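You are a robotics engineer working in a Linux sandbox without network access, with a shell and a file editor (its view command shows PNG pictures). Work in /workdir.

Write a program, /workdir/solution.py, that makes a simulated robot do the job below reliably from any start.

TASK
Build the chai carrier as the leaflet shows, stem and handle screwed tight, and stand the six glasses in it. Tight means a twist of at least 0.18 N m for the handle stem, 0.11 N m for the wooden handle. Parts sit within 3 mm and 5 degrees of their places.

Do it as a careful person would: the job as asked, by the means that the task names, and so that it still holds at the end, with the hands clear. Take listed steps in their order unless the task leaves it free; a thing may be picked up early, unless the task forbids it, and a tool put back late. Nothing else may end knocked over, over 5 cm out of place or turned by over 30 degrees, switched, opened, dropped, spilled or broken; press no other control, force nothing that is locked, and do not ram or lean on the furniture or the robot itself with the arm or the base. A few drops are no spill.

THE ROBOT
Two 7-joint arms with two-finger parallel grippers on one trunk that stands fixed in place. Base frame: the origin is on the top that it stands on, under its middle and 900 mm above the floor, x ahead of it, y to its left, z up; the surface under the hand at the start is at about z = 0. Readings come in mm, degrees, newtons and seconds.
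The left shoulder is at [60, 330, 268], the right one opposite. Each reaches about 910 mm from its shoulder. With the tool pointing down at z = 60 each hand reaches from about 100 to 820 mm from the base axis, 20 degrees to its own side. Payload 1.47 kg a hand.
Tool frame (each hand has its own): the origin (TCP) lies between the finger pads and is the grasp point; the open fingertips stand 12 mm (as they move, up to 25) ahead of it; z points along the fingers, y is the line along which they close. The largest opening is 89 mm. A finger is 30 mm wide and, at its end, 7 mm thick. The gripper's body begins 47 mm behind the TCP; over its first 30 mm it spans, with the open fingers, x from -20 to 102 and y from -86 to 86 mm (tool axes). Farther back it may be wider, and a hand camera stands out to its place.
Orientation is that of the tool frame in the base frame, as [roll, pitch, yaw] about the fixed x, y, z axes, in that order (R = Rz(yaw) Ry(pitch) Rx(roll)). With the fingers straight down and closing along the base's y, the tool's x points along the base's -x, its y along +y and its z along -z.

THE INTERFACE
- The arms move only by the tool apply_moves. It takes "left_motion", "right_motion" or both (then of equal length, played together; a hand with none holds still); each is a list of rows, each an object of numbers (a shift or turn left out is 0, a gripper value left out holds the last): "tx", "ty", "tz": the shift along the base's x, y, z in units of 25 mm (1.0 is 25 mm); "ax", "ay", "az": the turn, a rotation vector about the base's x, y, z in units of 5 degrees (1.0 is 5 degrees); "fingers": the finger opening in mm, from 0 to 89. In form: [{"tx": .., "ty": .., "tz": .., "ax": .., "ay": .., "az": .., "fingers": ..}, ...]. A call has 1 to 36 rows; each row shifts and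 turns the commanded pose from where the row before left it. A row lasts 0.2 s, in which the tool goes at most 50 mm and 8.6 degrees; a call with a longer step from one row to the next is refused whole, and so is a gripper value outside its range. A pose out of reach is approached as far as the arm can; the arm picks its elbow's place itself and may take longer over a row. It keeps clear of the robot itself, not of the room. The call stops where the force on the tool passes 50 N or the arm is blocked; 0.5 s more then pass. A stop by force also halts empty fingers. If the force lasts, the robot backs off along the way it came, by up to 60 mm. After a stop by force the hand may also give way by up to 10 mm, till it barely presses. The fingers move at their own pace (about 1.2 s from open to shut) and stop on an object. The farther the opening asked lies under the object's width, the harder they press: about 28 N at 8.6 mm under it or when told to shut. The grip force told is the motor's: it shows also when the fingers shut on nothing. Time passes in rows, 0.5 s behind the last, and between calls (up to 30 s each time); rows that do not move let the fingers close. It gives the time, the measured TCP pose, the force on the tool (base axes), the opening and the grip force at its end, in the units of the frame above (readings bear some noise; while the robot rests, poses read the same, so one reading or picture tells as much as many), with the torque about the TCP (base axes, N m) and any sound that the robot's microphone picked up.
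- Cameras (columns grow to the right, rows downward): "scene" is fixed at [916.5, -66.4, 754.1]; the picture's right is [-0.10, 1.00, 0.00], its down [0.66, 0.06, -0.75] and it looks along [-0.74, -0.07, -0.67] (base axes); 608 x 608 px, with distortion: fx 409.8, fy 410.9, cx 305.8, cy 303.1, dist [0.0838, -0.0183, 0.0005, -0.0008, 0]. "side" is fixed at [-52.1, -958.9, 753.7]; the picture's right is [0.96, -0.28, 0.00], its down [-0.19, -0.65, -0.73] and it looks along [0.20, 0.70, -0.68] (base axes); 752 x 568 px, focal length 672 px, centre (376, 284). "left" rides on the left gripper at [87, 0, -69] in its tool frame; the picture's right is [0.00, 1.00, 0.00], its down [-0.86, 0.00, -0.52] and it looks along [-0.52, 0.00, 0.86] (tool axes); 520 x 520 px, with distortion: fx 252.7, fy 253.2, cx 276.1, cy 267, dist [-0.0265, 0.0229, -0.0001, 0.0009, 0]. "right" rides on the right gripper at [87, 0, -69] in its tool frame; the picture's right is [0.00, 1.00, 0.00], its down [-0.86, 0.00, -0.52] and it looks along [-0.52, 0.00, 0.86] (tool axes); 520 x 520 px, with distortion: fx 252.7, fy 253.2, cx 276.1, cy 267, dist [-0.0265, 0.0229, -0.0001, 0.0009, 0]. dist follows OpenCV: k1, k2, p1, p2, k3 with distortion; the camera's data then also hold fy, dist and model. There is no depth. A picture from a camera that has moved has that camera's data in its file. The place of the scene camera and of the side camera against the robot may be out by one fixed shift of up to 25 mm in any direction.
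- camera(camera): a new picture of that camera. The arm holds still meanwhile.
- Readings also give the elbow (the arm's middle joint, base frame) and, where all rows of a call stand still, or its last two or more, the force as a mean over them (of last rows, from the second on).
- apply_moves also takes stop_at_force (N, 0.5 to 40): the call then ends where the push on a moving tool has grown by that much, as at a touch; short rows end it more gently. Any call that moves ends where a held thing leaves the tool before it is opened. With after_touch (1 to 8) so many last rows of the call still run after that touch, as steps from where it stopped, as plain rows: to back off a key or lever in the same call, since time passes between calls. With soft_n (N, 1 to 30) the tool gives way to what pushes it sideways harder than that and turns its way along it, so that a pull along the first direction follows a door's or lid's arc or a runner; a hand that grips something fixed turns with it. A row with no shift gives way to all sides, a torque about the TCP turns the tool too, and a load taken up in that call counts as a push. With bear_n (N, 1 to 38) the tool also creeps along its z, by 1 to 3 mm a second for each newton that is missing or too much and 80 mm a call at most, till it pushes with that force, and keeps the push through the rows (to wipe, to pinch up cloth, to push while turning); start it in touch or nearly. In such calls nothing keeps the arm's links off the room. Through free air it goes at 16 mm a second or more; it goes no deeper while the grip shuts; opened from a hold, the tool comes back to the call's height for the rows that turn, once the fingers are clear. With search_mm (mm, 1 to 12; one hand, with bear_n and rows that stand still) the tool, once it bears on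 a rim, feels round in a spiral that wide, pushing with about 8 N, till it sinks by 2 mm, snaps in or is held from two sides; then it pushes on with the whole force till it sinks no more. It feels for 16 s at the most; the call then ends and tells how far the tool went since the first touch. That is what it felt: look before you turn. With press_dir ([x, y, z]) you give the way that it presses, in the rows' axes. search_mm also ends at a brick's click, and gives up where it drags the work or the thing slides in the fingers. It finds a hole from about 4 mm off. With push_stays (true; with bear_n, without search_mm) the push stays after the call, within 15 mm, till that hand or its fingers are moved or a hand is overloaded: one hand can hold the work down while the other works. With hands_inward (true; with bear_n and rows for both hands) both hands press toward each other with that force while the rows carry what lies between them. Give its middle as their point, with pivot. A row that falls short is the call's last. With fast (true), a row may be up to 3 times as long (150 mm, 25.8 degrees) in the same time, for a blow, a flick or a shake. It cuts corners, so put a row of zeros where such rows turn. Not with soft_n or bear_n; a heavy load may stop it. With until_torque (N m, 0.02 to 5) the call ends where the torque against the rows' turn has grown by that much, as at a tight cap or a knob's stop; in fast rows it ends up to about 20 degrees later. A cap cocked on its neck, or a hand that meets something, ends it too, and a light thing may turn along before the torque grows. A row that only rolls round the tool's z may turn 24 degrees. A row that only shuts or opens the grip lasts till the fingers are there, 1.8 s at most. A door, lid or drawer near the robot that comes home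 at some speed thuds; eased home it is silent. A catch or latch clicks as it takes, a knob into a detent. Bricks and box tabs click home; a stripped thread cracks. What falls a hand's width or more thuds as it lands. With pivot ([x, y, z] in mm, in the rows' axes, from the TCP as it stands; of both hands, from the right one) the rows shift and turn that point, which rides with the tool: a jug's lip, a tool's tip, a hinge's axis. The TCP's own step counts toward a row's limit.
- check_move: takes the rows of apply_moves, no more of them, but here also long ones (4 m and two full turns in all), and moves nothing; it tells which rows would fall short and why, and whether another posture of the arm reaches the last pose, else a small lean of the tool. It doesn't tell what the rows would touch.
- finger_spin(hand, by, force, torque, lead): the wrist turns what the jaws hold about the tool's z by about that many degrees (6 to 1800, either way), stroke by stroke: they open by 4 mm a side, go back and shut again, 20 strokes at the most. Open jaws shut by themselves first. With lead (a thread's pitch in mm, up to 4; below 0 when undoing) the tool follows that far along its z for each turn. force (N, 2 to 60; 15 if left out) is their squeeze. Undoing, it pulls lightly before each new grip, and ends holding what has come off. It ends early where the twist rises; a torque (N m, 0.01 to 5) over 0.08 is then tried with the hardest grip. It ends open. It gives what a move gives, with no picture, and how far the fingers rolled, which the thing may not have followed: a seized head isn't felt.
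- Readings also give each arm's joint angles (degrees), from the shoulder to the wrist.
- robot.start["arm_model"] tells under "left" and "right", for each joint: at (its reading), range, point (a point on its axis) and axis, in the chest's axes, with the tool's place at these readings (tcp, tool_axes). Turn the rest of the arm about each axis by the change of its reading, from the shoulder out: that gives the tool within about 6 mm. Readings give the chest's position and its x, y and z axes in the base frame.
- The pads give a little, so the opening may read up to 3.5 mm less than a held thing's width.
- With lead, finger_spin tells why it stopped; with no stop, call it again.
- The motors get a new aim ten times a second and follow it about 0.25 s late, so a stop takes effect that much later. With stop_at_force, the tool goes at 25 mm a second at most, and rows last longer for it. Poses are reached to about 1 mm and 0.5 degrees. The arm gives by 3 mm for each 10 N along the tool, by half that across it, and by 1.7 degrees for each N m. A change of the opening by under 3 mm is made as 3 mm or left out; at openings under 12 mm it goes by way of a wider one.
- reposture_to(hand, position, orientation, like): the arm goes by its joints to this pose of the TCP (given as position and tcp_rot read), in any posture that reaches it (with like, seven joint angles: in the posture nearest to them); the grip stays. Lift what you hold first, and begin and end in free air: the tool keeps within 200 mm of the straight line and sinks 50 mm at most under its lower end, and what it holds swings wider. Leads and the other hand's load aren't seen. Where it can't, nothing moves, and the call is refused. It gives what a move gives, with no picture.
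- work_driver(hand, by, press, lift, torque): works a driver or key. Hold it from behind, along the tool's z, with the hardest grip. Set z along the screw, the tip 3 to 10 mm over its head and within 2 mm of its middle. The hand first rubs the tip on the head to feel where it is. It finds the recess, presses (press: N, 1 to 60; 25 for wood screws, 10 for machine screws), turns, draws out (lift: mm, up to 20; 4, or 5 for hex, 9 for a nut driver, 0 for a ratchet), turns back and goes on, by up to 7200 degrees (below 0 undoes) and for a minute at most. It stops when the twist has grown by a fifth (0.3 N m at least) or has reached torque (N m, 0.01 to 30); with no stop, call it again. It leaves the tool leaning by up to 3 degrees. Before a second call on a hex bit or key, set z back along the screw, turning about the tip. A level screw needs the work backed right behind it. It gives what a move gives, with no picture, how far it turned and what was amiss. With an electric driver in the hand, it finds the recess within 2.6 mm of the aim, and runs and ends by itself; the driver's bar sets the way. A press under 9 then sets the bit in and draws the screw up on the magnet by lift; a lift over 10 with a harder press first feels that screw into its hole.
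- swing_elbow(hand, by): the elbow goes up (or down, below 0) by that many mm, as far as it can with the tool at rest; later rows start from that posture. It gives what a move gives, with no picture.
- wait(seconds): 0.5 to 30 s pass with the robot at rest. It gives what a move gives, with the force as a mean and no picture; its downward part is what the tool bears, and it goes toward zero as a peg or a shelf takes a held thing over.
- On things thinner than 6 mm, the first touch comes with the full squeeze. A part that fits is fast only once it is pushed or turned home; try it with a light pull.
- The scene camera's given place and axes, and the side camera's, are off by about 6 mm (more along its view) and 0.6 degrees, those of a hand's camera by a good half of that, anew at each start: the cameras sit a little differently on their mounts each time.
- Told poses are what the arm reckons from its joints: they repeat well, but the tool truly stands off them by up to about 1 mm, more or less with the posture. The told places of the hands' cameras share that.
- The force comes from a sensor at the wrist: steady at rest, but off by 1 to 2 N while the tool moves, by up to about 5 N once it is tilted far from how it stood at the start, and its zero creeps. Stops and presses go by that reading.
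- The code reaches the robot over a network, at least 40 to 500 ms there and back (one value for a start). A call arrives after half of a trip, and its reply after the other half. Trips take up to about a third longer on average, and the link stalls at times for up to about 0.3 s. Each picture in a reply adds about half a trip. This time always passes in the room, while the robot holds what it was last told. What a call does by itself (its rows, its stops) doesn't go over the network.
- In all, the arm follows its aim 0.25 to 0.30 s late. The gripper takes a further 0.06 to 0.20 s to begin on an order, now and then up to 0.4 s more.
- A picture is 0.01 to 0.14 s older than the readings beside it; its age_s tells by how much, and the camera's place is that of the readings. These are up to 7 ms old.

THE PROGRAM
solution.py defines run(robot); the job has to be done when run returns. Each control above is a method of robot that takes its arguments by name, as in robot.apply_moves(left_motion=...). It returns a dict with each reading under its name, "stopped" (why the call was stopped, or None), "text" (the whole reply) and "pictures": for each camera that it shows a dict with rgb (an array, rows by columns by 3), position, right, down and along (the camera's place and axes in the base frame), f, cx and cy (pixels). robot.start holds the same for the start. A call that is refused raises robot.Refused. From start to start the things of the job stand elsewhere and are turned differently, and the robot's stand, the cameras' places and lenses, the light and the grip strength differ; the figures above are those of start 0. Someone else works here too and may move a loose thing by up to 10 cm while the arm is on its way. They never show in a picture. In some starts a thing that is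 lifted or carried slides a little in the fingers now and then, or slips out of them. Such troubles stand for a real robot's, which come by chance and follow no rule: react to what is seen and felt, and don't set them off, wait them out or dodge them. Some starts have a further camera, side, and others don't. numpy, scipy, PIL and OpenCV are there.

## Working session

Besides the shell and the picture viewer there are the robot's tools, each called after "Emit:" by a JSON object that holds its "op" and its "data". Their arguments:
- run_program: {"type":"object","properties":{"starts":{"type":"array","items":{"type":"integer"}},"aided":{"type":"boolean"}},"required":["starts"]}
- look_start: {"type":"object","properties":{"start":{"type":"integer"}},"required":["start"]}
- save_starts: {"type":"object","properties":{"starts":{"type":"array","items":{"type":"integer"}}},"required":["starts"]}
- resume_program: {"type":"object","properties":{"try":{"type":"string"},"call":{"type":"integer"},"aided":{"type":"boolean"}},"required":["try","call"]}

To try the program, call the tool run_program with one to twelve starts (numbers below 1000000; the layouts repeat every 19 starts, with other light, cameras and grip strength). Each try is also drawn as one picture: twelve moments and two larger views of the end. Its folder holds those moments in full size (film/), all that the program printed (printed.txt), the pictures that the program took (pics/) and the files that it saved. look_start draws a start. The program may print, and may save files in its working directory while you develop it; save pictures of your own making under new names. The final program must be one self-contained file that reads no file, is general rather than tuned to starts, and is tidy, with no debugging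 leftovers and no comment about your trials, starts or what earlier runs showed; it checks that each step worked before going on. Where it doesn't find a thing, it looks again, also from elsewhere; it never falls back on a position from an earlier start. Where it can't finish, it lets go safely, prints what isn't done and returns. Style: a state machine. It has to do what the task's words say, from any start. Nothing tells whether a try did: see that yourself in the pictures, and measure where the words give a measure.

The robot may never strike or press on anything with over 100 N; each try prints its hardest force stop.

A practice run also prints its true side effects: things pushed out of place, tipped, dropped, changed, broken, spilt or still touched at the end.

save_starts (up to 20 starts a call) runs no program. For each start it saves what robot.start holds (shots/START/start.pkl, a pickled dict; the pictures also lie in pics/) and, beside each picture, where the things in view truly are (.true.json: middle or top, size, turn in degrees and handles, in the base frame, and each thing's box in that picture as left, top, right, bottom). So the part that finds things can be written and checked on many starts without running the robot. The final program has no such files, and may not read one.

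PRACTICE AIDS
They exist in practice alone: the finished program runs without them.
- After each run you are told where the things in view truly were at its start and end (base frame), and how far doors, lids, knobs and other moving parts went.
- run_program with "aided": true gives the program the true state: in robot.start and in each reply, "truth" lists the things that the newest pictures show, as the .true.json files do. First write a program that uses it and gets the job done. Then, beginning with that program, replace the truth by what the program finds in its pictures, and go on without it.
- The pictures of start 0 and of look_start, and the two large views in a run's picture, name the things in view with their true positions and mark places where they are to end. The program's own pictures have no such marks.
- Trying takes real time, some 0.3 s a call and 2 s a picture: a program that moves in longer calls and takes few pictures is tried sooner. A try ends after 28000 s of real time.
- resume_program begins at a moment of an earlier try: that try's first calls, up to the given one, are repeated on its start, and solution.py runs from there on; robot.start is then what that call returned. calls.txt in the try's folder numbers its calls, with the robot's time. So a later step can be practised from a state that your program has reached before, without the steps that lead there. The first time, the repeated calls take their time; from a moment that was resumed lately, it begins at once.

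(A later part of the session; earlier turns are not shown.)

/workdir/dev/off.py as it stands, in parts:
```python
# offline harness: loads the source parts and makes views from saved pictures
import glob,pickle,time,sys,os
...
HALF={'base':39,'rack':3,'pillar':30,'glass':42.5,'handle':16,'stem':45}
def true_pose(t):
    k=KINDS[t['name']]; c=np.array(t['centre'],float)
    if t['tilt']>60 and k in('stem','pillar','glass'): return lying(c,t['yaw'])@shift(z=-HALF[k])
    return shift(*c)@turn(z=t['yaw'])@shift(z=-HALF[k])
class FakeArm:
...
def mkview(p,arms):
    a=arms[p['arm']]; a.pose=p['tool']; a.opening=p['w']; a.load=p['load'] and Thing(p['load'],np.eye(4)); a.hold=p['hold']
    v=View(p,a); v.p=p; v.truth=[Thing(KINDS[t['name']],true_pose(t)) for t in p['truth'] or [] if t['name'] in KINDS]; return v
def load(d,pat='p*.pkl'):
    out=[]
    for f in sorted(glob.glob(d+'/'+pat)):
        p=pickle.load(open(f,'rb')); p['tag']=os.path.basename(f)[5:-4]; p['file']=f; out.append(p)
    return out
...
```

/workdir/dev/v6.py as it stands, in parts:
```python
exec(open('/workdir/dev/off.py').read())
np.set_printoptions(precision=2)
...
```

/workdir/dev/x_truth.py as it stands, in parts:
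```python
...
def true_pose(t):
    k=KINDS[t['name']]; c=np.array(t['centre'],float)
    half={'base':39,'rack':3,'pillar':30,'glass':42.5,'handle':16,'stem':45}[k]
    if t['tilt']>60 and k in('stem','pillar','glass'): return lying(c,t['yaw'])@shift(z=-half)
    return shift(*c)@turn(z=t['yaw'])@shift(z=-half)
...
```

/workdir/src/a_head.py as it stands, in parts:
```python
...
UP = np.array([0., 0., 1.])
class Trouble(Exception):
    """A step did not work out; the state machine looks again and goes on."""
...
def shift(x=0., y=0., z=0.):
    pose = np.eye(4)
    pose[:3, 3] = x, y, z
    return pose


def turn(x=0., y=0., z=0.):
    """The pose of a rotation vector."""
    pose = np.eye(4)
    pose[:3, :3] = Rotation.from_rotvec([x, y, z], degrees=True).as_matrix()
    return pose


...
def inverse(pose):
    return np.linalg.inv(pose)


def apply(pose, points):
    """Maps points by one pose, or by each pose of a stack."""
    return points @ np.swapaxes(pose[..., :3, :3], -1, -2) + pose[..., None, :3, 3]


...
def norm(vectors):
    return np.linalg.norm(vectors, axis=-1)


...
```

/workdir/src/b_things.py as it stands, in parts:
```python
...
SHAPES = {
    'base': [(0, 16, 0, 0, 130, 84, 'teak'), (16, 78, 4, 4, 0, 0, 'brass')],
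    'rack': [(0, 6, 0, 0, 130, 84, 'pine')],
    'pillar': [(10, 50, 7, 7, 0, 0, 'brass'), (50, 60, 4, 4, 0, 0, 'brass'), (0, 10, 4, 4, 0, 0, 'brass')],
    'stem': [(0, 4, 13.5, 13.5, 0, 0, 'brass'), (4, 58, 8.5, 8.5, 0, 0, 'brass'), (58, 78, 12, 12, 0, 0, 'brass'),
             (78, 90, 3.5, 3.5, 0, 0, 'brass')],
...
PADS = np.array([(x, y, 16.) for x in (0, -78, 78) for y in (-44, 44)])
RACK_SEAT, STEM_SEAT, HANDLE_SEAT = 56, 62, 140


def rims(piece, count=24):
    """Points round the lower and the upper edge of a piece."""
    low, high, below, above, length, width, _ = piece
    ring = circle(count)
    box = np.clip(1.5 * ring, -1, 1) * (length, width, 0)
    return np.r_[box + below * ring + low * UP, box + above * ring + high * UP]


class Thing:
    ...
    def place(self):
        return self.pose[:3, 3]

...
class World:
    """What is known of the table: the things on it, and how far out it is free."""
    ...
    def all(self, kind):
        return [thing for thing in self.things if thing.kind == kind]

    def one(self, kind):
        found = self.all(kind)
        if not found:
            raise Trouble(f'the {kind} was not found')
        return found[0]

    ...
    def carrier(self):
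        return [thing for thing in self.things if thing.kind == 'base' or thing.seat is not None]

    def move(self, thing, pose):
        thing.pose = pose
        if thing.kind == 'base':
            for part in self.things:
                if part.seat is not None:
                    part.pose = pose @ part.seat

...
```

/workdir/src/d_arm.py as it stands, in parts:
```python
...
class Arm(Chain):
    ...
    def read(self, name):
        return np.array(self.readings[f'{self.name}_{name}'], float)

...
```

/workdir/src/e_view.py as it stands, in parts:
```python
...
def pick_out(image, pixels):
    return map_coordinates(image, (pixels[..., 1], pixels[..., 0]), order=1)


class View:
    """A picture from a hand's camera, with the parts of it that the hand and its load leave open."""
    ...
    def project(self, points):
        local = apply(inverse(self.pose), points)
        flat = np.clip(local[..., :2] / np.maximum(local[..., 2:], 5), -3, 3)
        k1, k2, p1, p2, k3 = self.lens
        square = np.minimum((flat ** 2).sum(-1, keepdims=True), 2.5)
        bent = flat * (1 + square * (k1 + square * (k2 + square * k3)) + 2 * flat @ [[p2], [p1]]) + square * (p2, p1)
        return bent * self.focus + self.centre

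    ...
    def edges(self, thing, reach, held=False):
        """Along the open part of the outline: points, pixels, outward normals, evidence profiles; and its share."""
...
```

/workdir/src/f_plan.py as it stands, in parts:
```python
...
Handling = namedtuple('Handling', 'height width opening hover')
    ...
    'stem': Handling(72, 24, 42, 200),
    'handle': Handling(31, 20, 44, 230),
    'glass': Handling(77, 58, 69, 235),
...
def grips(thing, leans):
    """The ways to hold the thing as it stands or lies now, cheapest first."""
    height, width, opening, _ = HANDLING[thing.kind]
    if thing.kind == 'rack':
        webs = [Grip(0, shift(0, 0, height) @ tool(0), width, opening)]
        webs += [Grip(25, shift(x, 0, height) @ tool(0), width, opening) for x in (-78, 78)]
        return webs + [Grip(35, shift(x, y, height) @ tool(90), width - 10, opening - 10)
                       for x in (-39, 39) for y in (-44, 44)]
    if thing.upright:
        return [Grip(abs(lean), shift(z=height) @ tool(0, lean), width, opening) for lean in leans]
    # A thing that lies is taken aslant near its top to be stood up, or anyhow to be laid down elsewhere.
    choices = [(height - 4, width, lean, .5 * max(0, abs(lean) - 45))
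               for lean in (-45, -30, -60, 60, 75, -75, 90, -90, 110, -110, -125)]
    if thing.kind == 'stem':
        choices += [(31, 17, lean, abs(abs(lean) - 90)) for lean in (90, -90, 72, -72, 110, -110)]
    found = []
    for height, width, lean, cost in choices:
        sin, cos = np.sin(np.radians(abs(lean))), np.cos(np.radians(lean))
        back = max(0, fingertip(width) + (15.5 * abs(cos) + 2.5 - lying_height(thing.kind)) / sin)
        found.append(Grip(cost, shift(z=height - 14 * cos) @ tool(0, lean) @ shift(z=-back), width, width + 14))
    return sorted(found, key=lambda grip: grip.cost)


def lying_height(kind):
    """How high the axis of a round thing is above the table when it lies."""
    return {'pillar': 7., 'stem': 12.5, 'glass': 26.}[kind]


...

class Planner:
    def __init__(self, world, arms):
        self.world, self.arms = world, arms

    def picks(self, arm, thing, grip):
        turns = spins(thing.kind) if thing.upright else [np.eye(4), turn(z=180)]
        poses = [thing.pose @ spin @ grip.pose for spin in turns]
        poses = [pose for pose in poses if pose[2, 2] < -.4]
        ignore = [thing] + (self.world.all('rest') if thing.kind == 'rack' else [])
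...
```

```bash
cd /workdir && cat > src/g_eyes.py <<'EOF'
# ---------------------------------------------------------------- finding the things

CELL = 4
COUNTS = {'base': 1, 'rack': 1, 'handle': 1, 'stem': 1, 'pillar': 4, 'glass': 6}
CONTRAST = {'base': .35, 'rack': .3, 'handle': .25, 'stem': .35, 'pillar': .33, 'glass': .2}  # the least for a sighting


def cells(x_low, x_high, y_low, y_high):
    x, y = np.meshgrid(np.arange(x_low, x_high, CELL), np.arange(y_low, y_high, CELL), indexing='ij')
    return np.stack([x, y, 0 * x], -1).astype(float)


def stances(kind):
    """The ways a thing may rest: its pose at the origin, the heights to look at, and the turns to try."""
    if kind in ('base', 'rack'):
        top = SHAPES[kind][0][1]
        return [(shift(z=foot), [foot + top], range(0, 180, 5)) for foot in ((0,) if kind == 'base' else (20, 0))]
    if kind == 'handle':
        return [(shift(z=foot), [foot + 26], range(0, 180, 15)) for foot in (BOARD, 0)]
    foot = BOARD - 10 if kind == 'pillar' else 0
    return [(shift(z=foot), {'pillar': [28, 50], 'stem': [12, 40, 68], 'glass': [20, 50, 78]}[kind], [0]),
            (lying(kind, (0, 0), 0), [LYING[kind][0]], range(0, 180 if kind == 'pillar' else 360, 15))]


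def template(thing, height):
    """Weights that add up the evidence inside a thing's section and take off that round it."""
    half = CELL * (42 if thing.kind in ('base', 'rack') else 16)
    grid = cells(-half, half + 1, -half, half + 1) + (height - .1) * UP
    distance = thing.distance(grid)
    inside, around = distance < 0, (distance > 3) & (distance < 13)
    if thing.kind in ('base', 'rack'):
        rounds = norm((grid[:, :, None] - apply(thing.pose, PADS))[..., :2]).min(-1)
        inside, around = inside & (rounds > 28), around | (rounds < 22)
    return inside / inside.sum() - around / around.sum()


def candidates(kind, views, grid, count):
    """The likeliest poses of a kind of thing on the grid, well apart."""
    def section(height):
        evidence = seen = 0
        for view in views:
            pixels = view.project(grid + height * UP)
            weight = pick_out(view.open, pixels) / norm(grid - view.pose[:3, 3]) ** 4
            evidence, seen = evidence + weight * pick_out(view.evidence[SHAPES[kind][0][6]], pixels), seen + weight
        return evidence / np.maximum(seen, 1e-20)

    for stance, heights, turns in stances(kind):
        sections = [section(height) for height in heights]
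        poses = [turn(z=angle) @ stance for angle in turns]
        scores = np.array([np.mean([cv2.filter2D(picture, -1, template(Thing(kind, pose), height))
                                    for picture, height in zip(sections, heights)], 0) for pose in poses])
        for _ in range(count):
            index, *cell = np.unravel_index(scores.argmax(), scores.shape)
            if scores.max() < .15:
                break
            yield shift(*grid[tuple(cell)]) @ poses[index]
            if kind in ('stem', 'glass') and len(poses) > 1:
                yield shift(*grid[tuple(cell)]) @ turn(z=180) @ poses[index]
            scores[:, norm(grid - grid[tuple(cell)]) < (24 if kind == 'pillar' else 44)] = 0


def collides(thing, others):
    """Whether a thing would be where another already is."""
    core = apply(thing.pose, np.linspace(.15, .85, 5)[:, None] * thing.points[:, 2].max() * UP)
    core = np.r_[core, core * (1, 1, 0) + 8 * UP]
    return any(other.distance(core).min() < (18 if thing.kind == 'glass' else 4) for other in others)


class Eyes:
    def __init__(self, robot, world, arms):
        self.robot, self.world, self.arms = robot, world, arms
        self.calibrated = set()

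    def look(self, arm):
        return View(self.robot.camera(camera=arm.name)['pictures'][arm.name], arm)

    def find(self, kind, views, count, known, grid=cells(-100, 560, -800, 640)):
        """Up to so many things of a kind that the views show, besides the known ones."""
        sightings = []
        for pose in candidates(kind, views, grid, count + 2):
            thing = Thing(kind, pose)
            if not collides(thing, known):
                near = sorted(views, key=lambda view: -view.edges(thing, 0)[4] / norm(view.pose[:3, 3] - thing.place))
                sightings.append(fit(thing, near[:4], (8, 4, 2, 2) if kind in ('base', 'rack') else (5, 3, 2)))
        found = []
        for pose, score, seen in sorted(sightings, key=lambda sighting: -sighting.score):
            thing = Thing(kind, pose)
            if score > CONTRAST[kind] and seen > .6 and len(found) < count and not collides(thing, known + found):
                found.append(thing)
        return found

    def follow(self, views, thing, tolerance=12):
        """The pose of a thing that should be about where it was, or None if the views don't show it there."""
        pose, score, seen = fit(thing, views, (7, 4, 2, 2))
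        near = norm(Thing(thing.kind, pose).middle - thing.middle) < tolerance
        return pose if near and score > CONTRAST[thing.kind] and seen > .12 else None

    def calibrate(self, arm, views):
        """Finds how a hand's camera sits on its mount, from views of the base all round."""
        base = self.world.one('base')
        pose, score, _ = fit(base, [view for view in views if view.arm is arm], (14, 8, 4, 2, 2), mount=True)
        if score < .55:
            arm.mount = np.eye(4)
            raise Trouble(f'the {arm.name} camera does not show the base clearly')
        self.calibrated.add(arm)
        self.world.move(base, pose)

    def find_carrier(self, views):
        """Finds the base, and with it what is built in."""
        world = self.world
        if not world.all('base'):
            world.things += self.find('base', views, 1, [])
        elif not self.follow_carrier(views):
            top = world.top()
            raised = cells(-100, 560, -800, 640) + (RACK_SEAT - 20) * UP * (top.kind == 'rack')
            for found in self.find(top.kind, views, 1, [], raised):
                world.move(world.one('base'), shift(z=-found.place[2]) @ found.pose)

    def follow_carrier(self, views):
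        top = self.world.top()
        pose = self.follow(views, top, 20)
        if pose is not None:
            self.world.move(self.world.one('base'), pose @ inverse(top.pose) @ self.world.one('base').pose)
        return pose is not None

    def find_parts(self, views):
        """Finds all loose parts anew; returns whether none is missing."""
        world = self.world
        stands = world.all('rest') + world.all('board')
        known = world.carrier() + self.arms[0].trunk
        for kind in list(COUNTS)[1:]:
            missing = COUNTS[kind] - sum(thing.kind == kind for thing in known)
            known += self.find(kind, views, missing, known) if missing else []
        parts = [thing for thing in known if thing.kind in COUNTS]
        if not stands:
            stands += [Thing('rest', thing.pose @ shift(z=-20)) for thing in parts if thing.kind == 'rack']
            stands += [Thing('board', shift(*thing.place[:2]) @ turn(z=90)) for thing in parts
                       if thing.kind in ('pillar', 'handle')]
            world.edge = max(thing.middle[0] for thing in parts) + 25
        world.things = parts + stands
        return len(parts) == sum(COUNTS.values())

    def newcomers(self, view, place):
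        """Takes note of glasses that now stand near a place; returns whether there are any."""
        grid = cells(place[0] - 160, place[0] + 160, place[1] - 160, place[1] + 160)
        found = self.find('glass', [view], 2, self.world.things + self.arms[0].trunk, grid)
        found = [glass for glass in found if glass.upright and glass.place[0] < self.world.edge + 20
                 and fit(glass, [view], (2,)).score > .3]
        self.world.things += found
        return bool(found)

    def inspect(self, view):
        """Looks how the load sits in the fingers; returns whether it has shifted."""
        arm = view.arm
        held = Thing(arm.load.kind, arm.pose @ arm.hold)
        if held.kind == 'rack':
            pose, score, _ = fit(held, [view], (12, 6, 2, 2), (5, 2, 5, 1, 5, 2), arm.pose)
            arm.hold = inverse(arm.pose) @ pose if score > CONTRAST['rack'] else arm.hold
            return False
        sightings = [fit(Thing(held.kind, shift(z=-drop) @ held.pose), [view], (10, 5, 2, 2), (3, 0, 10, 0, 6, 0), arm.pose)
                     for drop in (0, 7, 14, 21)]
        pose, score, _ = max(sightings, key=lambda sighting: sighting.score)
        slid = norm(apply(pose, held.points) - apply(held.pose, held.points)).max() > 3.5
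        if slid and score > max(CONTRAST[held.kind], 1.25 * fit(held, [view], (2,), (1, 0, 1, 0, 1, 0), arm.pose).score):
            arm.hold = inverse(arm.pose) @ pose
            return True
        return False


EOF
python - <<'EOF'
p='/workdir/src/b_things.py'; s=open(p).read()
s=s.replace('''RACK_SEAT, STEM_SEAT, HANDLE_SEAT = 56, 62, 140
''','''RACK_SEAT, STEM_SEAT, HANDLE_SEAT = 56, 62, 140
BOARD = 16  # the top of the board that the pillars and the handle come on
LYING = {'pillar': (7, 30, 0), 'stem': (12.8, 45, 1.2), 'glass': (24.4, 42.5, -6)}  # height and place of the middle, dip


def lying(kind, place, direction):
    """The pose of a round thing that lies with its middle over the place, its axis this way and its x axis upward."""
    height, middle, dip = LYING[kind]
    return shift(place[0], place[1], height) @ turn(z=direction + 180) @ turn(y=-90 - dip) @ shift(z=-middle)
''')
s=s.replace('''    def move(self, thing, pose):''','''    def top(self):
        """The plate of the carrier that shows from above."""
        return next((thing for thing in self.carrier() if thing.kind == 'rack'), self.one('base'))

    def move(self, thing, pose):''')
open(p,'w').write(s)
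p='/workdir/src/f_plan.py'; s=open(p).read()
a=s.index('def lying_height'); b=s.index('class Planner')
s=s[:a]+s[b:]
s=s.replace('lying_height(thing.kind)','LYING[thing.kind][0]').replace("'handle': Handling(31, 20, 44, 230)","'handle': Handling(31, 24, 44, 230)")
open(p,'w').write(s)
for p in('/workdir/dev/off.py','/workdir/dev/x_truth.py'):
    s=open(p).read()
    s=s.replace("lying(c,t['yaw'])@shift(z=-HALF[k])","lying(k,c,t['yaw'])").replace("lying(c,t['yaw'])@shift(z=-half)","lying(k,c,t['yaw'])")
    open(p,'w').write(s)
EOF
cat > dev/v7.py <<'EOF'
exec(open('/workdir/dev/off.py').read())
ALL={}
_fit=fit
for d in sorted(glob.glob('runs/02[01]_*'))[int(sys.argv[1])::2]:
    ps=[p for p in load(d) if p['tag'] in('survey','calib')]; arms={n:FakeArm(n) for n in('right','left')}
    arms['right'].trunk=[Thing('mast',shift())]+[Thing('column',shift(60,s*330)) for s in(-1,1)]
    t0=time.time(); vs=[mkview(p,arms) for p in ps]; w=World(); e=Eyes(None,w,list(arms.values()))
    T={(t.kind,tuple(t.middle.round())):t for v in vs for t in v.truth}.values()
    e.find_carrier(vs[:3])
    for a in arms.values(): e.calibrate(a,vs)
    S=[]
    def fit(*a,**k): s=_fit(*a,**k); S.append((a[0].kind,Thing(a[0].kind,s.pose),s)); return s
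    ok=e.find_parts(vs); fit=_fit
    err={}
    for t in w.things:
        if t.kind in COUNTS:
            u=min([u for u in T if u.kind==t.kind],key=lambda u:norm(u.middle-t.middle)); err[t.kind]=max(err.get(t.kind,0),norm(u.middle-t.middle))
            if t.kind=='stem': err['dir']=np.degrees(np.arccos(np.clip(t.pose[:,2]@u.pose[:,2],-1,1)))
            if t.upright!=u.upright: print('STANCE',t.kind)
    good={};bad={}
    for k,t,s in S:
        hit=any(u.kind==k and norm(u.middle-t.middle)<4 and u.pose[:,2]@t.pose[:,2]>.9 for u in T)
        if hit: good[k]=min(good.get(k,1),s.score)
        elif s.seen>.6 and not collides(t,[u for u in w.things if u.kind==k]): bad[k]=max(bad.get(k,0),s.score)
    print(d[-7:],ok,'edge %.0f'%w.edge,' '.join('%s %.1f'%kv for kv in err.items()),'|',' '.join('%s %.2f/%.2f'%(k[:3],good[k],bad.get(k,0)) for k in good),'%.1fs'%(time.time()-t0))
EOF
(OMP_NUM_THREADS=1 python dev/v7.py 0 > /tmp/o0 2>&1 & OMP_NUM_THREADS=1 python dev/v7.py 1 > /tmp/o1 2>&1; wait); cat /tmp/o0 /tmp/o1
```

```text
start38 True edge 455 base 1.4 rack 0.8 handle 1.5 stem 1.1 dir 0.5 pillar 0.8 glass 1.8 | rac 0.63/0.23 han 0.57/0.00 ste 0.71/0.19 pil 0.67/0.23 gla 0.37/0.07 5.0s
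start45 True edge 454 base 1.5 rack 0.8 handle 0.7 stem 2.1 dir 2.8 pillar 0.8 glass 2.3 | rac 0.66/0.29 han 0.50/0.00 ste 0.53/0.22 pil 0.65/0.29 gla 0.38/0.08 5.4s
start50 True edge 456 base 1.0 rack 0.5 handle 2.9 stem 0.1 dir 0.8 pillar 1.1 glass 2.0 | rac 0.63/0.24 han 0.51/0.00 ste 0.62/0.21 pil 0.58/0.36 gla 0.37/0.12 4.9s
start58 True edge 455 base 0.5 rack 0.7 handle 1.4 stem 0.8 dir 1.3 pillar 0.6 glass 1.6 | rac 0.67/0.32 han 0.51/0.00 ste 0.61/0.20 pil 0.71/0.45 gla 0.37/0.06 5.0s
start61 True edge 455 base 1.6 rack 0.6 handle 0.5 stem 1.5 dir 0.1 pillar 0.8 glass 2.1 | rac 0.63/0.38 han 0.53/0.00 ste 0.71/0.25 pil 0.65/0.03 gla 0.43/0.02 5.1s
start63 True edge 451 base 1.1 rack 2.2 handle 1.7 stem 0.2 dir 0.4 pillar 2.5 glass 1.5 | rac 0.68/0.26 han 0.52/0.00 ste 0.56/0.22 pil 0.65/0.40 gla 0.40/0.05 5.3s
start66 True edge 454 base 1.3 rack 1.6 handle 3.4 stem 2.2 dir 0.1 pillar 2.8 glass 4.1 | rac 0.60/0.26 han 0.50/0.00 ste 0.70/0.11 pil 0.64/0.00 gla 0.41/0.09 5.4s
start70 True edge 455 base 1.3 rack 0.4 handle 1.4 stem 0.5 dir 0.1 pillar 0.9 glass 1.5 | rac 0.70/0.34 han 0.53/0.00 ste 0.64/0.23 pil 0.60/0.36 gla 0.39/0.03 5.1s
start72 True edge 455 base 0.7 rack 1.1 handle 1.7 stem 0.9 dir 0.6 pillar 0.9 glass 1.3 | rac 0.68/0.27 han 0.49/0.00 ste 0.72/0.21 pil 0.68/0.22 gla 0.42/0.09 4.8s
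start41 True edge 455 base 1.1 rack 1.4 handle 0.1 stem 0.6 dir 0.6 pillar 1.3 glass 1.6 | rac 0.63/0.34 han 0.56/0.06 ste 0.62/0.25 pil 0.57/0.40 gla 0.39/0.06 4.9s
start49 True edge 455 base 0.8 rack 0.4 handle 1.7 stem 0.6 dir 0.2 pillar 1.3 glass 1.2 | rac 0.64/0.23 han 0.52/0.00 ste 0.73/0.08 pil 0.60/0.40 gla 0.40/0.00 5.2s
start56 True edge 455 base 0.6 rack 1.2 handle 0.9 stem 0.5 dir 0.0 pillar 1.0 glass 1.5 | rac 0.73/0.28 han 0.53/0.00 ste 0.70/0.24 pil 0.69/0.48 gla 0.42/0.08 5.1s
start59 True edge 405 base 1.1 rack 1.0 handle 1.6 stem 0.9 dir 0.3 pillar 1.2 glass 2.6 | rac 0.67/0.24 han 0.50/0.00 ste 0.66/0.32 pil 0.54/0.33 gla 0.34/0.12 5.1s
start62 True edge 455 base 1.2 rack 0.2 handle 1.2 stem 0.7 dir 0.4 pillar 0.4 glass 1.6 | rac 0.66/0.30 han 0.48/0.33 ste 0.68/0.19 pil 0.69/0.42 gla 0.39/0.16 5.2s
start65 True edge 458 base 0.7 rack 1.9 handle 3.6 stem 0.3 dir 0.3 pillar 1.5 glass 1.2 | rac 0.65/0.25 han 0.52/0.00 ste 0.73/0.20 pil 0.67/0.24 gla 0.40/0.14 5.3s
start67 True edge 404 base 0.9 rack 0.9 handle 1.7 stem 0.7 dir 0.1 pillar 1.4 glass 2.5 | rac 0.62/0.27 han 0.45/0.00 ste 0.74/0.32 pil 0.51/0.32 gla 0.38/0.06 5.6s
start71 True edge 456 base 1.0 rack 1.2 handle 2.5 stem 0.6 dir 0.0 pillar 1.7 glass 3.1 | rac 0.68/0.32 han 0.53/0.00 ste 0.70/0.25 pil 0.60/0.39 gla 0.42/0.08 5.4s
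start73 True edge 454 base 1.4 rack 1.4 handle 1.2 stem 1.0 dir 0.3 pillar 1.5 glass 1.3 | rac 0.73/0.28 han 0.54/0.00 ste 0.65/0.23 pil 0.55/0.42 gla 0.36/0.06 5.0s
```

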